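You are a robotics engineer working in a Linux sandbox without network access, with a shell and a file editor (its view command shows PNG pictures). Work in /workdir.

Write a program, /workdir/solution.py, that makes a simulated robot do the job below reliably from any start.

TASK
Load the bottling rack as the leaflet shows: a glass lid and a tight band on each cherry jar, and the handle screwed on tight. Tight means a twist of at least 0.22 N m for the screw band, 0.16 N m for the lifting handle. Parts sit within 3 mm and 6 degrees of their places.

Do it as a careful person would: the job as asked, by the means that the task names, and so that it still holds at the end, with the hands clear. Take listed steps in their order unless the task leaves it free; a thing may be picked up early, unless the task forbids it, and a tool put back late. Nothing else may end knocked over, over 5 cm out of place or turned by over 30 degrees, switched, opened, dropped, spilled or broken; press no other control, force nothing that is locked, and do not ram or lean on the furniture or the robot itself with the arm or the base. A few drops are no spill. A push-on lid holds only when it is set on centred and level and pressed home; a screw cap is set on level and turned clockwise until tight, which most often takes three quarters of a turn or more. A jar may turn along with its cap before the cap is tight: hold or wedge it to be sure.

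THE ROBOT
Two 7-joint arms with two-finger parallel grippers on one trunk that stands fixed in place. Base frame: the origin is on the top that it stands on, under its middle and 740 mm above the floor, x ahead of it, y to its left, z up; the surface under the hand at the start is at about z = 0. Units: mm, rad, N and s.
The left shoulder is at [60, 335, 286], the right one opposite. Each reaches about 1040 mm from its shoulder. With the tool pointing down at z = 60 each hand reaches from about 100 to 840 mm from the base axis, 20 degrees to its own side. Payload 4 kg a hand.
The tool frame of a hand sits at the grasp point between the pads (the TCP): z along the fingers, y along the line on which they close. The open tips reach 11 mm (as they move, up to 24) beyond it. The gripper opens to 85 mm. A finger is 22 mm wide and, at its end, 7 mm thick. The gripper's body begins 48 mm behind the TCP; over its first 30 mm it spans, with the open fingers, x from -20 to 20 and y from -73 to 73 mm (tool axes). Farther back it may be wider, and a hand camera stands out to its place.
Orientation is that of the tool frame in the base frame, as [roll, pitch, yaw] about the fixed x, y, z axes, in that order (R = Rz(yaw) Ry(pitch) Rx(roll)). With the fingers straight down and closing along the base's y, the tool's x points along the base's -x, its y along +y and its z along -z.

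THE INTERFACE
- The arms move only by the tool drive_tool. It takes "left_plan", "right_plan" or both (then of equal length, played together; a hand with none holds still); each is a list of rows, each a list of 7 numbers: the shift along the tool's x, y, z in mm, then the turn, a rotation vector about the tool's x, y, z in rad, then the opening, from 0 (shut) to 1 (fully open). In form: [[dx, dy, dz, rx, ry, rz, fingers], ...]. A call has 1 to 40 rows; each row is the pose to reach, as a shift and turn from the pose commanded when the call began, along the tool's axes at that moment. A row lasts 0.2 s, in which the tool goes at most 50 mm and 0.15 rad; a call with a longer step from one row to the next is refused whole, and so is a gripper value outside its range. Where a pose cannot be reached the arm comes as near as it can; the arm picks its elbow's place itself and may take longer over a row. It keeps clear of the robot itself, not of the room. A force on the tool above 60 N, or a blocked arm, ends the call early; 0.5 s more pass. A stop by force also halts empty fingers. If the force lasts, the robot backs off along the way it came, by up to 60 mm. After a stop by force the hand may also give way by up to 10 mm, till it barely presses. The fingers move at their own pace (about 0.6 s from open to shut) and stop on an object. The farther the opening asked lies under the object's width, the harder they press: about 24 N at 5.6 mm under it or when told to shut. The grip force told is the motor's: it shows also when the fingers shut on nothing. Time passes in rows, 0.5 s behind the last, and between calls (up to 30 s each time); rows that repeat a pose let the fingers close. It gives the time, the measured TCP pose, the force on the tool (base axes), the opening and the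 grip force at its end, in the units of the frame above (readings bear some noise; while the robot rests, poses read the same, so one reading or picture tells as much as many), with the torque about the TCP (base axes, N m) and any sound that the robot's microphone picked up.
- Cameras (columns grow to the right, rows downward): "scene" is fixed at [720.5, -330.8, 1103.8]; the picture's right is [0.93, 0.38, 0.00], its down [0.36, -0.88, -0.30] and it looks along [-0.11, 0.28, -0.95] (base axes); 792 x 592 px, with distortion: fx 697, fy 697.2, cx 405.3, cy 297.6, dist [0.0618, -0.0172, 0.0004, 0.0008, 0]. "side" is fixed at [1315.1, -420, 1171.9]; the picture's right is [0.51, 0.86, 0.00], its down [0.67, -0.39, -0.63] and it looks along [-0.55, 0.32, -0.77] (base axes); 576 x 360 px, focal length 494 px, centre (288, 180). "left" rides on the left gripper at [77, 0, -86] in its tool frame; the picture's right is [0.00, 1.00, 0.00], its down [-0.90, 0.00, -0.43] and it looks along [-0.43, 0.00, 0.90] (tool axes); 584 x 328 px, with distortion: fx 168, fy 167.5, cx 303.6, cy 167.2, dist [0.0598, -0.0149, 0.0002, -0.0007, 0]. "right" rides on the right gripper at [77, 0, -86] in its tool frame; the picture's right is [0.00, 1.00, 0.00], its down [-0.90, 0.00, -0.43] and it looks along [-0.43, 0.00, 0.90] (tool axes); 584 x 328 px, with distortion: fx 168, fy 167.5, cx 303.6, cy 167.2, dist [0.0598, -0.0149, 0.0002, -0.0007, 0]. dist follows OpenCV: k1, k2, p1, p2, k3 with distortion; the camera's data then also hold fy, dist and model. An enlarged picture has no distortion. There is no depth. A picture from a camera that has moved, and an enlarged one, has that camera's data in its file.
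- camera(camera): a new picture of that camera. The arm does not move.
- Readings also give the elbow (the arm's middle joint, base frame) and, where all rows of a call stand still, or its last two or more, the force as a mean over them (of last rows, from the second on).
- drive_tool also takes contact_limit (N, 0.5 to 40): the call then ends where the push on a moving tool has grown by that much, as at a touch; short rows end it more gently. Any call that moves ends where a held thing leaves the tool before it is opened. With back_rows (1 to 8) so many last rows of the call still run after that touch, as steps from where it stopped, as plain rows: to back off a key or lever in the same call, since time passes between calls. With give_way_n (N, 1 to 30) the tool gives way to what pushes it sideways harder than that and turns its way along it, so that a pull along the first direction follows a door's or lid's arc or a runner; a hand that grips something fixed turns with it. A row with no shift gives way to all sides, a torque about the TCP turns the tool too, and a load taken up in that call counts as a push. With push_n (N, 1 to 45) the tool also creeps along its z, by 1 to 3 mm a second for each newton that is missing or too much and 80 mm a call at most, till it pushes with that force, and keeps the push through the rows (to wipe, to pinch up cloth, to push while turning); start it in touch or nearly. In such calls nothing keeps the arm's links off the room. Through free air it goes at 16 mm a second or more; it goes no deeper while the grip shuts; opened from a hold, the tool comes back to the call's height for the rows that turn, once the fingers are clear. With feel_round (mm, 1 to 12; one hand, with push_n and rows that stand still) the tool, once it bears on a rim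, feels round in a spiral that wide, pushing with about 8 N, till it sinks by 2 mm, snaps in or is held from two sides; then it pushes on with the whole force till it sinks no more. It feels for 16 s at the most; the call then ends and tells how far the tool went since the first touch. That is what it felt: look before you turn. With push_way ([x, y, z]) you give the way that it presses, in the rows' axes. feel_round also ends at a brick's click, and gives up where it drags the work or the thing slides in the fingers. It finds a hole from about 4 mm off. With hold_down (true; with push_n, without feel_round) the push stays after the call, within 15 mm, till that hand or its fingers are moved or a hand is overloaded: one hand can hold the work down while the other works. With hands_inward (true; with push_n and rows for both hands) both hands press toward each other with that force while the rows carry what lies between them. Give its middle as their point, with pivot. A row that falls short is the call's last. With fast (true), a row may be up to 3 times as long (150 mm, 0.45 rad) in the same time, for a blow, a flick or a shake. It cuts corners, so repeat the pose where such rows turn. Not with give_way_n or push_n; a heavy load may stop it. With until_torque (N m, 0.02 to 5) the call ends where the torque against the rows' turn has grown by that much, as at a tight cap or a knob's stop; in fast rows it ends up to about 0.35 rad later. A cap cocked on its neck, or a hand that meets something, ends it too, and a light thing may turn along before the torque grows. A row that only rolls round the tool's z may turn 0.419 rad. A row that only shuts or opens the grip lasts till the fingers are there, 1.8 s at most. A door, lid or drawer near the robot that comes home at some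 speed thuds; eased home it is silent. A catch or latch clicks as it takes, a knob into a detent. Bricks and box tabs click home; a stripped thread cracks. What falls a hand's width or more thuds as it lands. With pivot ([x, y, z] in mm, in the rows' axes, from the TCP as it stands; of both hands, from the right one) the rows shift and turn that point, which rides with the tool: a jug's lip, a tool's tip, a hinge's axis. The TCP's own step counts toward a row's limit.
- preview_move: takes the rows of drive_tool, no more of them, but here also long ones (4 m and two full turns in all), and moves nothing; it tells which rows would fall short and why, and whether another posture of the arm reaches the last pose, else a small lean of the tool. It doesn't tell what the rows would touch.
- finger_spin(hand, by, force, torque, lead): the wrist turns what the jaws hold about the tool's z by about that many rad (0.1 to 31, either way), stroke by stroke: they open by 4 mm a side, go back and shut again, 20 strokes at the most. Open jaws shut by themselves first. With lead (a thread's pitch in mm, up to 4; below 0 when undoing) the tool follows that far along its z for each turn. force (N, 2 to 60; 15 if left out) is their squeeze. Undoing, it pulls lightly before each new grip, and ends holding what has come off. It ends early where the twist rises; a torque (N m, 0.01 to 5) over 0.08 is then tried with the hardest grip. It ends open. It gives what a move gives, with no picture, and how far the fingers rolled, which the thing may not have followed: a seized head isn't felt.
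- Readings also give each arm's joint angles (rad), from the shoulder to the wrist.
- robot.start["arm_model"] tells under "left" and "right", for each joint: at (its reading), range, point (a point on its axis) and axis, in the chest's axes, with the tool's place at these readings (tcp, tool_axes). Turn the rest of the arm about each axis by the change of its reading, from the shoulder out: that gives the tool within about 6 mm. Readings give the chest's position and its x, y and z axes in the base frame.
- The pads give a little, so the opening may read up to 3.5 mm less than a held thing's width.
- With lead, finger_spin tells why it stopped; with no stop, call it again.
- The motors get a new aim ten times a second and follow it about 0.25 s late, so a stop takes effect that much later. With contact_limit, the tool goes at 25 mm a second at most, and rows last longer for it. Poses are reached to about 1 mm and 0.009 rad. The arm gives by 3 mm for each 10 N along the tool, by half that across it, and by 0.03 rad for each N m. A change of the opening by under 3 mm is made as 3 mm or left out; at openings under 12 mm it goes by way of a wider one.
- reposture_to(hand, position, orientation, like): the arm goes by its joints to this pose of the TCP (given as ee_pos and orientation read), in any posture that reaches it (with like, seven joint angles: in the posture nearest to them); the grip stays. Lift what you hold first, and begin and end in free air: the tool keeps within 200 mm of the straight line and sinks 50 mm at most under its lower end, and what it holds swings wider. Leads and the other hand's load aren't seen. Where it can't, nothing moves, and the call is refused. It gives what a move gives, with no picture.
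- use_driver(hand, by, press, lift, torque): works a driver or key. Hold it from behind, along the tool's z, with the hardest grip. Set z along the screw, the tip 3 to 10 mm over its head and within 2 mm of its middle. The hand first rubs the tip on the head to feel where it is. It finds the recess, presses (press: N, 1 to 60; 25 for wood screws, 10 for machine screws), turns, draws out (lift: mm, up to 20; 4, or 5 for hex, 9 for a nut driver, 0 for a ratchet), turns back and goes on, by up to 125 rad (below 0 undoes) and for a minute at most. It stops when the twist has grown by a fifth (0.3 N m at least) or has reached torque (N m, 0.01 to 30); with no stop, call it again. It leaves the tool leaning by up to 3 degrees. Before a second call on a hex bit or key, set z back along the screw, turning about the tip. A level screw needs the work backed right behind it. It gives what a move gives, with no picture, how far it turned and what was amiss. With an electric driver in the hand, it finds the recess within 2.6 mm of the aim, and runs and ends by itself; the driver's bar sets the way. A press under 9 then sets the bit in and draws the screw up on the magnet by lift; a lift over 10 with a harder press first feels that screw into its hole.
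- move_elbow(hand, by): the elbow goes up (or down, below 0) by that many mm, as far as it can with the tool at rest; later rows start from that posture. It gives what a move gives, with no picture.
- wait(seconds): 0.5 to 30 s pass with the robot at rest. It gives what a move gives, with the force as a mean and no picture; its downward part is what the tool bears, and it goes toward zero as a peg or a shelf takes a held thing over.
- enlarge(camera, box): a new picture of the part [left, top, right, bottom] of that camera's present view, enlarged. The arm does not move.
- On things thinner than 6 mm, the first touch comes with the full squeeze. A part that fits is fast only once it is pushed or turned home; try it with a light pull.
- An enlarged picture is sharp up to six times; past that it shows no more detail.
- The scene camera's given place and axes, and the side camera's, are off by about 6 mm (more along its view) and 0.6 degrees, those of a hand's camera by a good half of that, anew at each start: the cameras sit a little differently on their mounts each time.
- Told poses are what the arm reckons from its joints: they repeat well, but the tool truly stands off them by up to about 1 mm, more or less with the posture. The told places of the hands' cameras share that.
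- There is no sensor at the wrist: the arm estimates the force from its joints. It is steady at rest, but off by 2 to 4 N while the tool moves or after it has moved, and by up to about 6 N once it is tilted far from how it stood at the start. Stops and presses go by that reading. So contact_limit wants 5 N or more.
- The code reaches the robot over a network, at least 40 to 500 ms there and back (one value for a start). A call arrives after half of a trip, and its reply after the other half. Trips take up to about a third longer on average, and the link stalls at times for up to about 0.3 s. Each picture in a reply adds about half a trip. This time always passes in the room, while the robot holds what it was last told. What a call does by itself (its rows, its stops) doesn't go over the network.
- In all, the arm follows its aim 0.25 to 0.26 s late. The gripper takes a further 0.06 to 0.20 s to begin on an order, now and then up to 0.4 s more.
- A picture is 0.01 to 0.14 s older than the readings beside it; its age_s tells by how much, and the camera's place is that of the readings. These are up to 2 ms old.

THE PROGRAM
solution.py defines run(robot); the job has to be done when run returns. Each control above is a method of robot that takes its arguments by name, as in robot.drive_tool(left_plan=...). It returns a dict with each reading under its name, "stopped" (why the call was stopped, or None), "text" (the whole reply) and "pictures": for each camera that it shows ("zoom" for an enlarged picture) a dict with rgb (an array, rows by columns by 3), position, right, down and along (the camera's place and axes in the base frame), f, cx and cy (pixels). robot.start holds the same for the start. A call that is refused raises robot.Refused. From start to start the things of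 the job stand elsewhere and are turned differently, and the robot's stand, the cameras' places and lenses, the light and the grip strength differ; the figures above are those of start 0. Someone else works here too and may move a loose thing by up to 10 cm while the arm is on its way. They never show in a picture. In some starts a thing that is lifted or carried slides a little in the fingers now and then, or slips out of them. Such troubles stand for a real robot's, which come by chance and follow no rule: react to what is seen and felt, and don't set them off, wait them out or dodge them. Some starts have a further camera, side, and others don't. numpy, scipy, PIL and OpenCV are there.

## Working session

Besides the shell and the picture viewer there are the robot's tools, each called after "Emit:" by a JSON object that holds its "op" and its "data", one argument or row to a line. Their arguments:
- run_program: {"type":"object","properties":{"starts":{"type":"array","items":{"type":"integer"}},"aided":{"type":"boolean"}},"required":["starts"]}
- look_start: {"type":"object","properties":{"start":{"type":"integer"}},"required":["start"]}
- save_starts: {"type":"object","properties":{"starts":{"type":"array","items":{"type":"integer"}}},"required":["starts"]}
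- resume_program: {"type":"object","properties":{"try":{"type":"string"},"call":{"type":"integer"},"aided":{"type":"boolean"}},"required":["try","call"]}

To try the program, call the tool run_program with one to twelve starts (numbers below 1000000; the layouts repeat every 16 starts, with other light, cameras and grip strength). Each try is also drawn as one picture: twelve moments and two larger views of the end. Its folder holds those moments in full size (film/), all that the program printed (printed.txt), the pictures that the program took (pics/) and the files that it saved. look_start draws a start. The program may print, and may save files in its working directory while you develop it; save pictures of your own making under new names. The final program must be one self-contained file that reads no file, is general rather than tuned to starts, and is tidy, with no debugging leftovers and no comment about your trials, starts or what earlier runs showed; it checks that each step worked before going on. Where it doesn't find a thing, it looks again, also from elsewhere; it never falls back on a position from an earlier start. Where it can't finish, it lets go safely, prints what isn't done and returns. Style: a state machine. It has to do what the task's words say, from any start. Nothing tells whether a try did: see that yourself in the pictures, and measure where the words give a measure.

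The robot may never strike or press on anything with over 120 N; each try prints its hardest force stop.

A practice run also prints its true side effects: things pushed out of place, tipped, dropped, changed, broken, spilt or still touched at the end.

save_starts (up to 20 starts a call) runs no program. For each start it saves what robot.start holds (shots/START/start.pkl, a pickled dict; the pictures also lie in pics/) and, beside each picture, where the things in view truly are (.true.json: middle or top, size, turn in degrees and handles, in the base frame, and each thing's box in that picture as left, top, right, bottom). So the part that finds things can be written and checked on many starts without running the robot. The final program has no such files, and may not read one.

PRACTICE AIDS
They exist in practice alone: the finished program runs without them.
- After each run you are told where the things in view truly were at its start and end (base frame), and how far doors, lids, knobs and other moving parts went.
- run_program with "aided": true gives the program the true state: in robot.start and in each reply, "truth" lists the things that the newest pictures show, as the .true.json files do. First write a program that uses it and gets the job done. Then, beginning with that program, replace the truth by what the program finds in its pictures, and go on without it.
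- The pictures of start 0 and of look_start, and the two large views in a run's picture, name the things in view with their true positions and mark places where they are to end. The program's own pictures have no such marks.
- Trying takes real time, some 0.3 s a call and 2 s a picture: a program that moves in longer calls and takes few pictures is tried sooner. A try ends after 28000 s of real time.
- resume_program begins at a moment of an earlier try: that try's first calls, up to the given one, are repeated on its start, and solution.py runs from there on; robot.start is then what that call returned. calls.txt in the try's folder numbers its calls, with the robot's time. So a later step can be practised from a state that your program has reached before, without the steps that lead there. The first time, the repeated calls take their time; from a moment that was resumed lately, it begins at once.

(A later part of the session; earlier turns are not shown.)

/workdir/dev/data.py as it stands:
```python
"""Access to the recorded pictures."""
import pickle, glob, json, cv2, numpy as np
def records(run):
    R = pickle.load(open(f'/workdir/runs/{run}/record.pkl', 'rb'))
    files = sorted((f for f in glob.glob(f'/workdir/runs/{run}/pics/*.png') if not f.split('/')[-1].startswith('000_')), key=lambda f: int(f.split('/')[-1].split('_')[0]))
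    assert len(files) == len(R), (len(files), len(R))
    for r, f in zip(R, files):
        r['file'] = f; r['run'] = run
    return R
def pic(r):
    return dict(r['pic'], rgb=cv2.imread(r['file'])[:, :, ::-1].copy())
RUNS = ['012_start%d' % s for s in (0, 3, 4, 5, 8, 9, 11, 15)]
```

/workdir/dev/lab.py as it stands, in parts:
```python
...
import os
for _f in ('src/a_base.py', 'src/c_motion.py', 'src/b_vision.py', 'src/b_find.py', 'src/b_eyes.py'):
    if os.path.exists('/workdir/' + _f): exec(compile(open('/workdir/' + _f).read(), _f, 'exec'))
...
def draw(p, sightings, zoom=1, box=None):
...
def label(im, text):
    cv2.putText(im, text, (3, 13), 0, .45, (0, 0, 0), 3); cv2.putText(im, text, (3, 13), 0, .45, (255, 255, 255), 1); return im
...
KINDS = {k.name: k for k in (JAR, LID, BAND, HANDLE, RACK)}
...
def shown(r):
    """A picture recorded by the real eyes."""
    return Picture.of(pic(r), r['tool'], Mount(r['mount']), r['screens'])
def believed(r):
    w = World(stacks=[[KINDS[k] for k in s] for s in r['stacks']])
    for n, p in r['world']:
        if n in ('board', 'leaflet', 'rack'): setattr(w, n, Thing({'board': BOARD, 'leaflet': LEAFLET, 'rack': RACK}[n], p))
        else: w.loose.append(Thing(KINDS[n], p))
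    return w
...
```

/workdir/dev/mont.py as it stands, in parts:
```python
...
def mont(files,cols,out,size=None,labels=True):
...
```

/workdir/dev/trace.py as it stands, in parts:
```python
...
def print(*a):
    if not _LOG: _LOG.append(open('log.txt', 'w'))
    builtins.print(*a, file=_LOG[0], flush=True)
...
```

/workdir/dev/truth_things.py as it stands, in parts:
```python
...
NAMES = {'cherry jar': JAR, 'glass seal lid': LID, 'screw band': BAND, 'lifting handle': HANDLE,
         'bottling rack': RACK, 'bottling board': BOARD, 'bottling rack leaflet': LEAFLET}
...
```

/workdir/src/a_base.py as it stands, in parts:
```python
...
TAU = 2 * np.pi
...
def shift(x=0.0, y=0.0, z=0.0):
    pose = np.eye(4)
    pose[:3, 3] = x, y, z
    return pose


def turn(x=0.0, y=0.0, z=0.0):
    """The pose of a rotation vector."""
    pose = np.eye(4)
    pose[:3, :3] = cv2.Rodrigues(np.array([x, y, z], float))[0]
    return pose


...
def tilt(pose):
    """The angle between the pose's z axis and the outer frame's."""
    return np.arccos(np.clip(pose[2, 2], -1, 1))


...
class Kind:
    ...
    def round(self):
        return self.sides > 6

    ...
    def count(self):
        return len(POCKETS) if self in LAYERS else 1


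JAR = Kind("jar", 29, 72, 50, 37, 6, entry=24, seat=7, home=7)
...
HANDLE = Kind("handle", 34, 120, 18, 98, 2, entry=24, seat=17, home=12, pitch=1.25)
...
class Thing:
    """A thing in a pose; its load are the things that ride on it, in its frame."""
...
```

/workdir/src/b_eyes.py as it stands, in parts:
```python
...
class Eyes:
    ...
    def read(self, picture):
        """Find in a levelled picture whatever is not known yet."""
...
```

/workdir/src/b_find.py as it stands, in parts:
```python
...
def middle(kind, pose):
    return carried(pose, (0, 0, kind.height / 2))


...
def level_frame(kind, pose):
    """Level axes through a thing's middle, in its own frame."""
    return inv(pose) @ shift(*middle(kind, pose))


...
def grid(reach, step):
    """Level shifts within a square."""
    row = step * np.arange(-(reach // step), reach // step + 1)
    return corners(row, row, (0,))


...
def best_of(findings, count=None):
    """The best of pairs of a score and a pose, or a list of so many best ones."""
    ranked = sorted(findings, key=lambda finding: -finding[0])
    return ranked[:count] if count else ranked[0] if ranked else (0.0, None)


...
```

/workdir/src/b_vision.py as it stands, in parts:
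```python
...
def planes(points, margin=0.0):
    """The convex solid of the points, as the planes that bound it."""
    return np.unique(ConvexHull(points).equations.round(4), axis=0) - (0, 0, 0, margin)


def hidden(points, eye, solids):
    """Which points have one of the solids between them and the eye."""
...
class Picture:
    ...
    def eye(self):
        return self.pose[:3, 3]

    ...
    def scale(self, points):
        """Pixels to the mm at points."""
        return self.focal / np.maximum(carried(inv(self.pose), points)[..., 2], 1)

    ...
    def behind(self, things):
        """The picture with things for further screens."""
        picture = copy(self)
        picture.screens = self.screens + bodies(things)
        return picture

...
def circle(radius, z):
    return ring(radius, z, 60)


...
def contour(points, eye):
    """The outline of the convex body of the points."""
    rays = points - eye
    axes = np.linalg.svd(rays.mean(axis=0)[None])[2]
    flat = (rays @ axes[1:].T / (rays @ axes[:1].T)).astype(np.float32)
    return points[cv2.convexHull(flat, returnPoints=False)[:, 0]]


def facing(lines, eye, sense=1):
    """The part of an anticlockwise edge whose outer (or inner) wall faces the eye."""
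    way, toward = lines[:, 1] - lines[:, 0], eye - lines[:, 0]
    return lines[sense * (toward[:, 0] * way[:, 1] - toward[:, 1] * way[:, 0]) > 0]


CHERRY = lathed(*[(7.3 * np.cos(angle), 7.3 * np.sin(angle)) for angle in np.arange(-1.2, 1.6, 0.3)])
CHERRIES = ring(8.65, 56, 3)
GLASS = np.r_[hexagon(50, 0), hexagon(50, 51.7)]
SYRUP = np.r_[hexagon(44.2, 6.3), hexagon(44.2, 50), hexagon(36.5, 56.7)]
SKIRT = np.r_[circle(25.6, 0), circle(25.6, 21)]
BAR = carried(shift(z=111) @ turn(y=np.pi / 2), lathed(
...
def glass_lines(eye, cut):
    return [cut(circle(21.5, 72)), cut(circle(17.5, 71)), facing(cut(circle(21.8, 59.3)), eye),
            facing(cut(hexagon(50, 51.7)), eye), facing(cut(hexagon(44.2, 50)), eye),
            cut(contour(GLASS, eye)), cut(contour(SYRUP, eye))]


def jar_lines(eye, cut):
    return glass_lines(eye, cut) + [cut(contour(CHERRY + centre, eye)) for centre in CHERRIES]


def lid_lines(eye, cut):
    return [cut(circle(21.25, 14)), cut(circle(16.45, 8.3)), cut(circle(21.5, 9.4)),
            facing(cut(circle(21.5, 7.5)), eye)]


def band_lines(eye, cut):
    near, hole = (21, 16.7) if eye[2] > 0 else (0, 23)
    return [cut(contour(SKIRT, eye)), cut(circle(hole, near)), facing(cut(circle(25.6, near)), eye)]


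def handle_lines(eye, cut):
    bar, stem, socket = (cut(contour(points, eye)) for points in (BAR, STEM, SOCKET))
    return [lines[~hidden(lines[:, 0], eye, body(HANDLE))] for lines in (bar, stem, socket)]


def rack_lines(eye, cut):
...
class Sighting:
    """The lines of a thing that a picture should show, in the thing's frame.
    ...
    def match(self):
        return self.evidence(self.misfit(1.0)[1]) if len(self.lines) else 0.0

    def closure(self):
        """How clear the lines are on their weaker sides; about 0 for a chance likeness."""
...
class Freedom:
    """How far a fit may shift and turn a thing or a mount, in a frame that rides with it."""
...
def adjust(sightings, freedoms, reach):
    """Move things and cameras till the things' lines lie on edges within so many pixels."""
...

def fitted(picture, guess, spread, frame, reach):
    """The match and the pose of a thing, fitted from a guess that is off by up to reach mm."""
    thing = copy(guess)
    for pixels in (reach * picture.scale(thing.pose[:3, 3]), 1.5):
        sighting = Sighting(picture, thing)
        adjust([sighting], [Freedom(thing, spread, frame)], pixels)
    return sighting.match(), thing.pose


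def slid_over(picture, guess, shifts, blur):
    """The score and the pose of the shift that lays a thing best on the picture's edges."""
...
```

View /tmp/m.png

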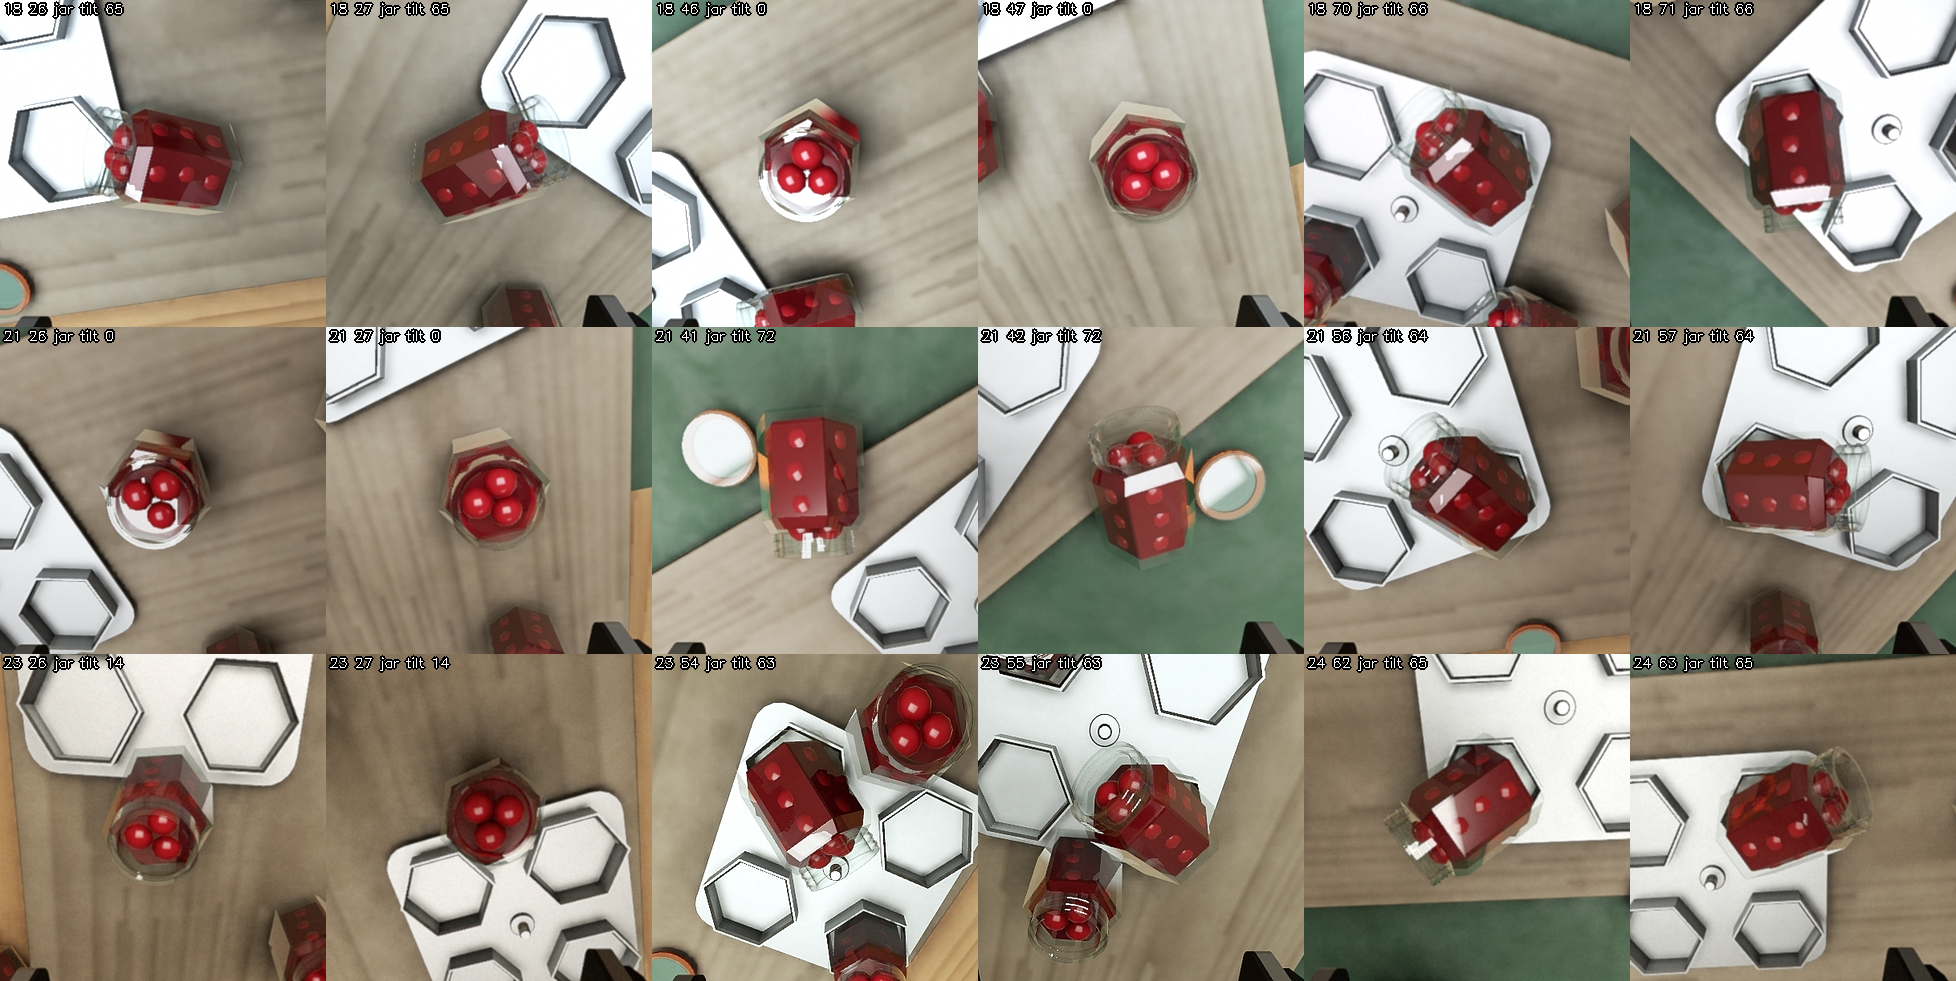

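```bash
cd /workdir; cp -r src /tmp/src_before_recovery; cp -r src dev/src_v1; python3 - <<'EOF'
import re
def sub(path, old, new, count=1):
    s = open(path).read()
    assert s.count(old) >= 1, (path, old)
    if count == 1: assert s.count(old) == 1, (path, old, s.count(old))
    open(path, 'w').write(s.replace(old, new))
V='src/b_vision.py'; F='src/b_find.py'; E='src/b_eyes.py'
sub(V, '''def lid_lines(eye, cut):
    return [cut''', '''def lid_lines(eye, cut):
    if eye[2] < 0:
        return [cut(circle(21.5, 6.5)), cut(circle(16.3, 1)), facing(cut(circle(16.45, 6)), eye),
                facing(cut(circle(21.25, 13)), eye)]
    return [cut''')
sub(V, '''def fitted(picture, guess, spread, frame, reach):
    """The match and the pose of a thing, fitted from a guess that is off by up to reach mm."""
    thing = copy(guess)
    for pixels in (reach * picture.scale(thing.pose[:3, 3]), 1.5):
        sighting = Sighting(picture, thing)
        adjust([sighting], [Freedom(thing, spread, frame)], pixels)
    return sighting.match(), thing.pose
''', '''def fitted(pictures, guess, spread, frame, reach):
    """The match and the pose of a thing, fitted from a guess that is off by up to reach mm."""
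    thing = copy(guess)
    for pixels in (reach * pictures[0].scale(thing.pose[:3, 3]), 1.5):
        sightings = [Sighting(picture, thing) for picture in pictures]
        adjust(sightings, [Freedom(thing, spread, frame)], pixels)
    return np.mean([sighting.match() for sighting in sightings]), thing.pose
''')
for p in (F, E):
    s = open(p).read()
    s = re.sub(r'(?<![.\w])fitted\((picture|grey|picture\.behind\(others\)),', r'fitted([\1],', s)
    open(p, 'w').write(s)
EOF
grep -n "fitted(\[" src/*.py
cat > dev/f2.py <<'EOF'
exec(open('/workdir/dev/lab.py').read())
FREE = (4, 4, 6, 0.15, 0.15, 0.2)
@lru_cache(None)
def attitudes(kind):
    step, most, rolls = {JAR: (0.26, 1.9, np.arange(4) * TAU / 12), HANDLE: (0.17, 1.9, np.arange(6) * TAU / 12)}.get(kind, (0.26, np.pi, (0,)))
    return [turn(z=way) @ turn(x=angle) @ turn(z=roll) @ shift(z=-kind.height / 2)
            for angle in np.arange(0, most, np.pi / round(np.pi / step)).tolist() + ([np.pi] if most > 3 else [])
            for way in np.linspace(0, TAU, int(TAU * np.sin(angle) / step) + 1, endpoint=False) for roll in rolls]
def find_anyhow(pictures, kind, point, reach, blur=1.8):
    first, second = pictures
    guesses = []
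    for score, pose in best_of([slid_over(first, Thing(kind, shift(*point) @ a), grid(reach, 2.5), blur) for a in attitudes(kind)], 60):
        ray = middle(kind, pose) - first.eye
        shifts = (np.outer(np.arange(-36, 37, 3), ray / norm(ray))[:, None] + grid(2, 2)).reshape(-1, 3)
        more, pose = slid_over(second, Thing(kind, pose), shifts, blur)
        guesses.append((score + more, pose))
    out = []
    for _, pose in best_of(guesses, 10):
        m, pose = fitted(pictures, Thing(kind, pose), FREE, level_frame(kind, pose), 4)
        out.append((m + np.mean([Sighting(p, Thing(kind, pose)).closure() for p in pictures]), pose))
    return best_of(out, 10)
def pairs(runs):
    for run in runs:
        R = records(run)
        for i, r in enumerate(R[:-1]):
            if r['tag'] == 'fallen' and R[i + 1]['tag'] == 'fallen' and norm(r['centre'] - R[i + 1]['centre']) < 1:
                kind = KINDS[r['kind']]
                t = min([t for t in r['truth'] if NAMES.get(t['name']) is kind], key=lambda t: norm(np.array(t['centre']) - r['centre']))
                r['world'] = [x for x in r['world'] if x[0] != 'junk']
                w = believed(r)
                yield run, i, kind, t, w, [shown(x).behind(w.fitted() + w.loose) for x in (r, R[i + 1])]
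if __name__ == '__main__':
    rng = np.random.default_rng(0); ims = []
    for run, i, kind, t, w, P in pairs(['018_start%s' % s for s in sys.argv[2:]]):
        c = np.array(t['centre']); t0 = time.time()
        res = find_anyhow(P, kind, c + rng.uniform(-1, 1, 3) * (12, 12, 12), 30)
        s, pose = res[0]
        other = [x for x, p in res if norm(middle(kind, p) - middle(kind, pose)) > 4 or tilt(inv(p) @ pose) > .2]
        print(run[9:], i, kind.name, 'score %.2f' % s, 'next %.2f' % (other + [0])[0], 'err', middle(kind, pose) - c, 'tilt %.0f/%d' % (np.degrees(tilt(pose)), t['tilt']), '%.1fs' % (time.time() - t0), flush=True)
        ims += [label(draw(p, [Sighting(p, Thing(kind, pose))], 2, 230), f'{run[9:]} {i} {s:.2f}') for p in P]
    mont(ims, 8, sys.argv[1])
EOF
export OMP_NUM_THREADS=1; python3 dev/f2.py /tmp/m.png 18 21 23 24 > /tmp/o1 & python3 dev/f2.py /tmp/m2.png 4 16 22 29 > /tmp/o2; wait; cat /tmp/o1 /tmp/o2
```

```text
src/b_eyes.py:181:        match, pose = fitted([picture], rack, (3, 3, 0.01, 0.0001, 0.0001, 0.05), shift(), 2)
src/b_eyes.py:190:        _, pose = fitted([picture.behind(others)], jar, (0.5, 0.5, 0.01, 0.0001, 0.0001, 0.02),
src/b_find.py:76:    return best_of([fitted([picture], Thing(LEAFLET, pose), LEVEL, shift(), 12)
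src/b_find.py:92:    return best_of([(score, fitted([grey], Thing(BOARD, pose), LEVEL, shift(), 8)[1])
src/b_find.py:117:    return best_of([discounted(*fitted([picture], Thing(kind, pose), spread, inv(pose) @ pads, 0.6))
src/b_find.py:160:        findings = [fitted([picture], replace(guess, pose=pose), spread, level_frame(kind, pose), 2)
src/b_find.py:188:        match, pose = fitted([picture], Thing(kind, pose), (2, 2, 1, 0.02, 0.02, 0.05), shift(), 1.5)
18 26 jar score 0.52 next 0.41 err [ 1.21 -2.12 -5.15] tilt 61/65 5.7s
18 46 jar score 1.24 next 0.73 err [ 0.58 -0.3   0.  ] tilt 0/0 5.6s
18 70 jar score 0.74 next 0.44 err [ 0.74 -0.34 -0.78] tilt 65/66 5.9s
21 26 jar score 1.01 next 0.73 err [ 0.58  0.28 -0.05] tilt 0/0 6.4s
21 41 jar score 0.69 next 0.47 err [ 0.08  0.24 -0.1 ] tilt 71/72 5.7s
21 56 jar score 0.74 next 0.46 err [ 0.55 -0.28 -0.1 ] tilt 64/64 5.6s
23 26 jar score 0.81 next 0.71 err [ 0.66 -2.03 -0.88] tilt 14/14 5.7s
23 54 jar score 0.93 next 0.51 err [ 0.09 -0.37 -0.34] tilt 62/63 5.5s
24 62 jar score 0.71 next 0.42 err [-0.21  0.5  -0.23] tilt 65/65 5.6s
4 59 lid score 0.65 next 0.63 err [ 10.59   4.2  -26.47] tilt 157/0 1.1s
4 75 lid score 1.24 next 1.02 err [ 0.88 -1.14 -0.09] tilt 177/180 1.4s
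16 55 lid score 0.99 next 0.78 err [-0.3   0.13  2.24] tilt 176/0 1.4s
16 70 lid score 1.16 next 0.81 err [-0.74  0.01 -0.61] tilt 21/21 1.3s
16 89 lid score 1.07 next 0.89 err [-0.32 -0.06 -2.64] tilt 3/0 1.4s
16 104 band score 1.61 next 0.97 err [-0.34  1.06  0.61] tilt 180/180 1.5s
16 123 band score 1.62 next 0.68 err [-0.52  1.13 -1.71] tilt 0/0 1.4s
16 142 band score 1.39 next 0.92 err [ 0.2  -0.11 -0.56] tilt 9/9 1.4s
16 161 band score 1.77 next 0.00 err [-0.52  0.62 -1.69] tilt 1/0 1.4s
16 176 handle score 1.05 next 0.84 err [-0.27  0.21 -0.19] tilt 0/0 9.9s
22 55 lid score 0.95 next 0.88 err [0.66 0.17 2.02] tilt 178/0 1.4s
22 70 lid score 0.82 next 0.00 err [ 0.38 -0.12  1.32] tilt 175/0 1.5s
22 85 lid score 1.04 next 0.89 err [-0.27 -0.75 -2.58] tilt 3/0 1.5s
22 100 band score 1.56 next 1.11 err [-0.26  0.37  1.38] tilt 180/180 1.6s
22 119 band score 1.10 next 1.03 err [-0.07  0.1  -4.38] tilt 177/180 1.6s
22 138 band score 1.08 next 1.00 err [ 2.71  0.76 -1.92] tilt 168/180 1.5s
22 157 band score 1.42 next 0.93 err [ 0.17 -0.41 -0.38] tilt 1/0 1.5s
22 172 handle score 0.90 next 0.76 err [ 0.8  -0.56  1.35] tilt 1/0 9.4s
29 59 lid score 0.95 next 0.87 err [ 0.19 -0.89 -3.72] tilt 6/0 1.3s
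29 78 lid score 1.05 next 0.95 err [-0.23 -0.57 -3.36] tilt 6/0 1.4s
29 97 lid score 1.33 next 0.83 err [-1.07  0.51 -0.77] tilt 41/40 1.3s
29 112 band score 1.64 next 0.55 err [ 0.15  0.87 -1.87] tilt 0/0 1.4s
29 131 band score 1.30 next 0.87 err [ 0.25  0.4  -0.81] tilt 60/58 1.3s
29 167 band score 1.27 next 1.08 err [0.1  0.01 0.73] tilt 172/171 1.3s
29 182 handle score 1.32 next 0.79 err [ 0.45 -0.04  0.3 ] tilt 62/61 7.6s
```

View /tmp/m.png

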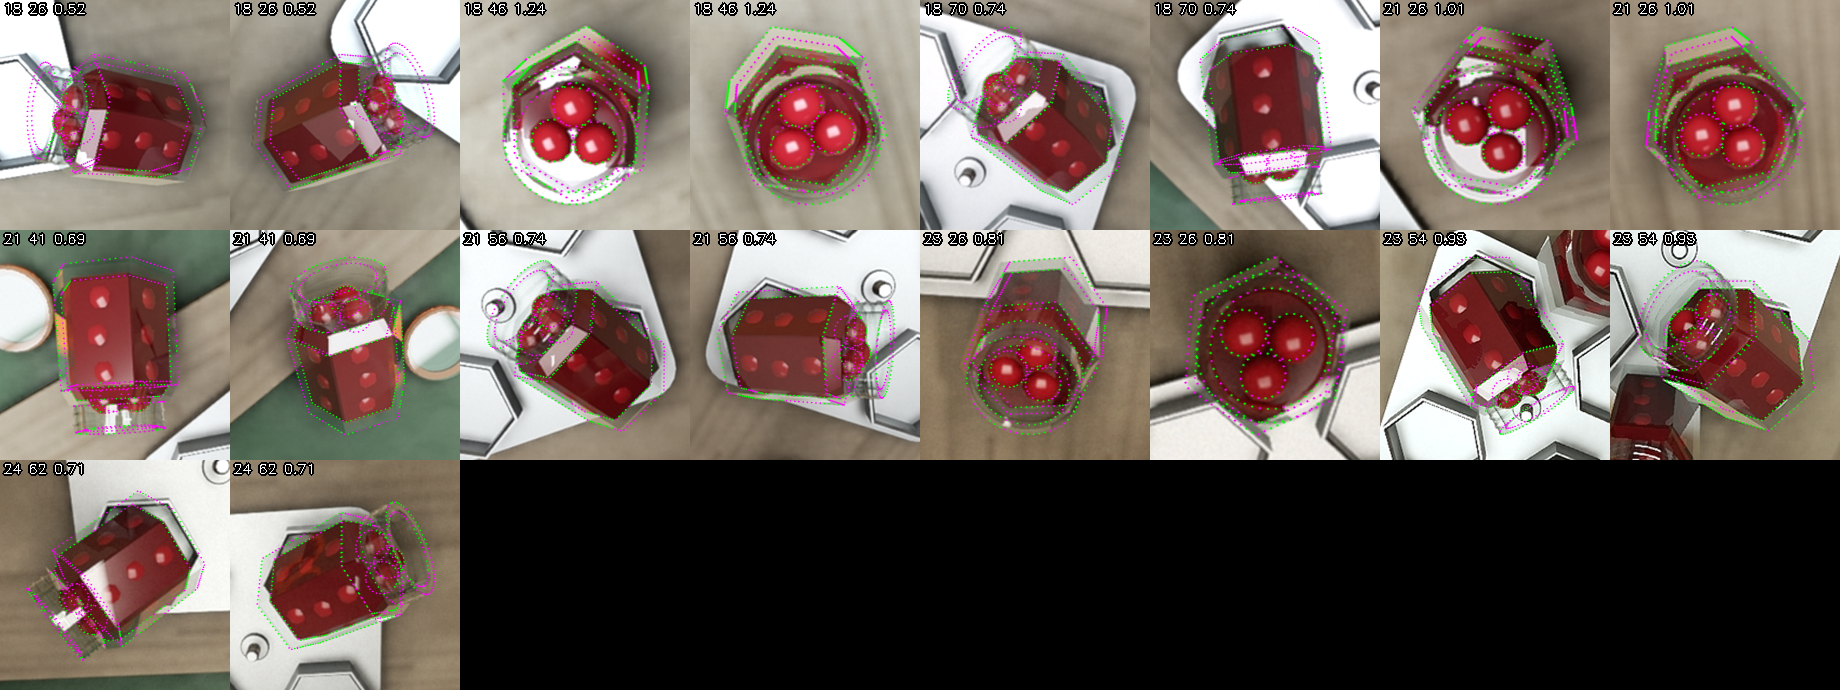

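View /tmp/m2.png

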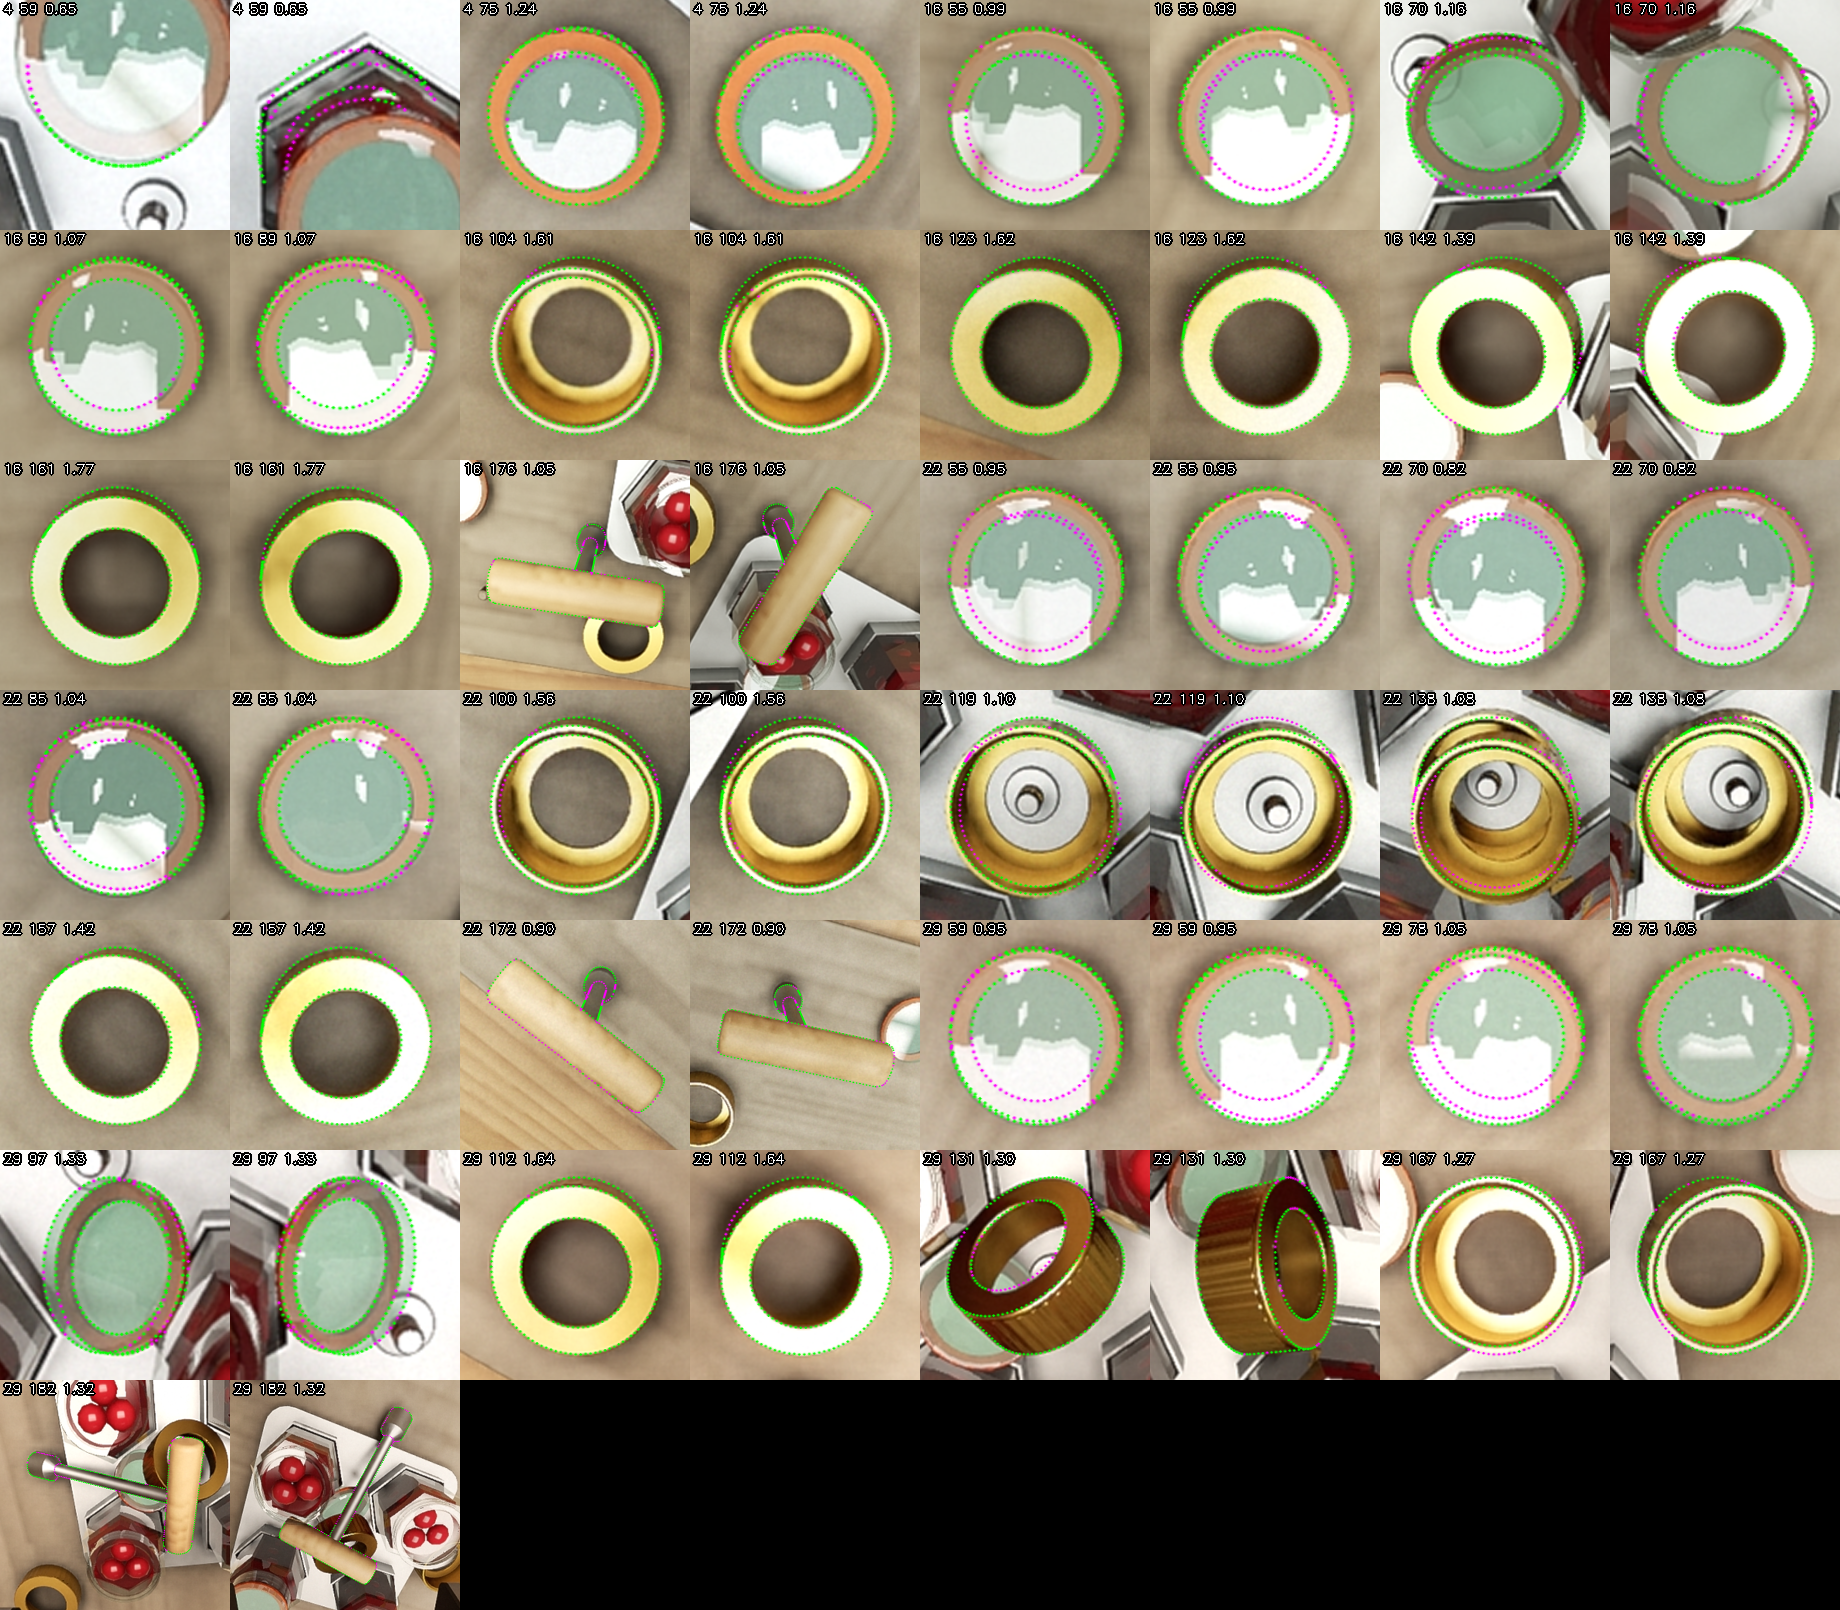

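```bash
cd /workdir; cat > dev/ed.py <<'EOF'
def sub(path, old, new):
    path = '/workdir/src/' + path + '.py' if '/' not in path else path
    s = open(path).read()
    assert s.count(old) == 1, (path, old[:60], s.count(old))
    open(path, 'w').write(s.replace(old, new))
def between(path, start, end, new):
    """Replace from start up to (not including) end."""
    path = '/workdir/src/' + path + '.py' if '/' not in path else path
    s = open(path).read()
    assert s.count(start) == 1, (path, start[:60], s.count(start))
    a = s.index(start); b = s.index(end, a) if end else len(s)
    open(path, 'w').write(s[:a] + new + s[b:])
EOF
cat > /tmp/e.py <<'EOF'
exec(open('/workdir/dev/ed.py').read())
between('b_vision', 'def jar_lines', 'def lid_lines', '''def jar_lines(eye, cut):
    cherries = np.concatenate([cut(contour(CHERRY + centre, eye)) for centre in CHERRIES])
    if eye[2] - 56 > 0.8 * norm(eye[:2]):
        return glass_lines(eye, cut) + [cherries]
    foot, shoulder, top = SYRUP.reshape(3, 6, 3)
    faces = np.concatenate([cut(np.array([foot[k - 1], foot[k], shoulder[k], shoulder[k - 1]]))
                            for k in range(6)] + [cut(top), cherries])
    return [faces[~hidden(faces[:, 0], eye, [SYRUP_SOLID])], cut(contour(SYRUP, eye)),
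            cut(contour(GLASS, eye)), cut(circle(21.5, 72))]


''')
sub('b_vision', 'SKIRT = np.r_', 'SYRUP_SOLID = planes(SYRUP, -0.3)\nSKIRT = np.r_')
between('b_vision', 'def band_lines', 'def handle_lines', '''def band_lines(eye, cut):
    if eye[2] > 0:
        return [cut(contour(SKIRT, eye)), cut(circle(16.7, 21)), facing(cut(circle(25.6, 21)), eye)]
    hole = cut(circle(16.7, 19.8))
    through = hole[:, 0] + (eye - hole[:, 0]) * 19.8 / (19.8 - eye[2])
    return [cut(contour(SKIRT, eye)), cut(circle(23, 0)), facing(cut(circle(25.6, 0)), eye),
            hole[norm(through, axis=1) < 23]]


''')
EOF
python3 /tmp/e.py; export OMP_NUM_THREADS=1; python3 dev/f2.py /tmp/m.png 18 21 23 24 > /tmp/o1 & python3 dev/f2.py /tmp/m2.png 16 22 29 | grep band > /tmp/o2; wait; cat /tmp/o1 /tmp/o2
```

```text
18 26 jar score 0.90 next 0.58 err [ 0.16 -0.33  0.44] tilt 66/65 7.0s
18 46 jar score 1.24 next 0.73 err [ 0.58 -0.3   0.  ] tilt 0/0 5.6s
18 70 jar score 0.80 next 0.54 err [ 0.72 -0.33 -1.21] tilt 66/66 6.1s
21 26 jar score 1.01 next 0.73 err [ 0.58  0.28 -0.05] tilt 0/0 7.1s
21 41 jar score 0.83 next 0.47 err [0.14 0.26 0.29] tilt 71/72 6.4s
21 56 jar score 0.88 next 0.56 err [ 0.61 -0.3  -0.43] tilt 65/64 6.1s
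23 26 jar score 0.81 next 0.71 err [ 0.66 -2.03 -0.88] tilt 14/14 7.2s
23 54 jar score 1.01 next 0.60 err [ 0.12 -0.28 -0.25] tilt 63/63 6.1s
24 62 jar score 0.84 next 0.55 err [-0.3   0.5  -0.44] tilt 65/65 7.9s
16 104 band score 1.78 next 0.92 err [-0.35  1.06  0.5 ] tilt 180/180 1.7s
16 123 band score 1.63 next 0.81 err [-0.52  1.13 -1.72] tilt 0/0 1.5s
16 142 band score 1.39 next 0.82 err [ 0.2  -0.11 -0.56] tilt 9/9 1.3s
16 161 band score 1.76 next 0.77 err [-0.53  0.62 -1.69] tilt 1/0 1.4s
22 100 band score 1.75 next 0.85 err [-0.19  0.4   1.2 ] tilt 180/180 1.6s
22 119 band score 1.18 next 0.97 err [ 0.65 -1.02 -0.82] tilt 174/180 1.6s
22 138 band score 1.19 next 0.97 err [0.42 0.35 0.56] tilt 177/180 1.6s
22 157 band score 1.41 next 0.82 err [ 0.14 -0.43 -0.4 ] tilt 1/0 1.6s
29 112 band score 1.63 next 0.89 err [ 0.14  0.86 -1.87] tilt 0/0 1.6s
29 131 band score 1.30 next 0.83 err [ 0.25  0.4  -0.82] tilt 60/58 1.5s
29 167 band score 1.50 next 1.20 err [ 0.09 -0.17 -0.21] tilt 171/171 1.6s
```

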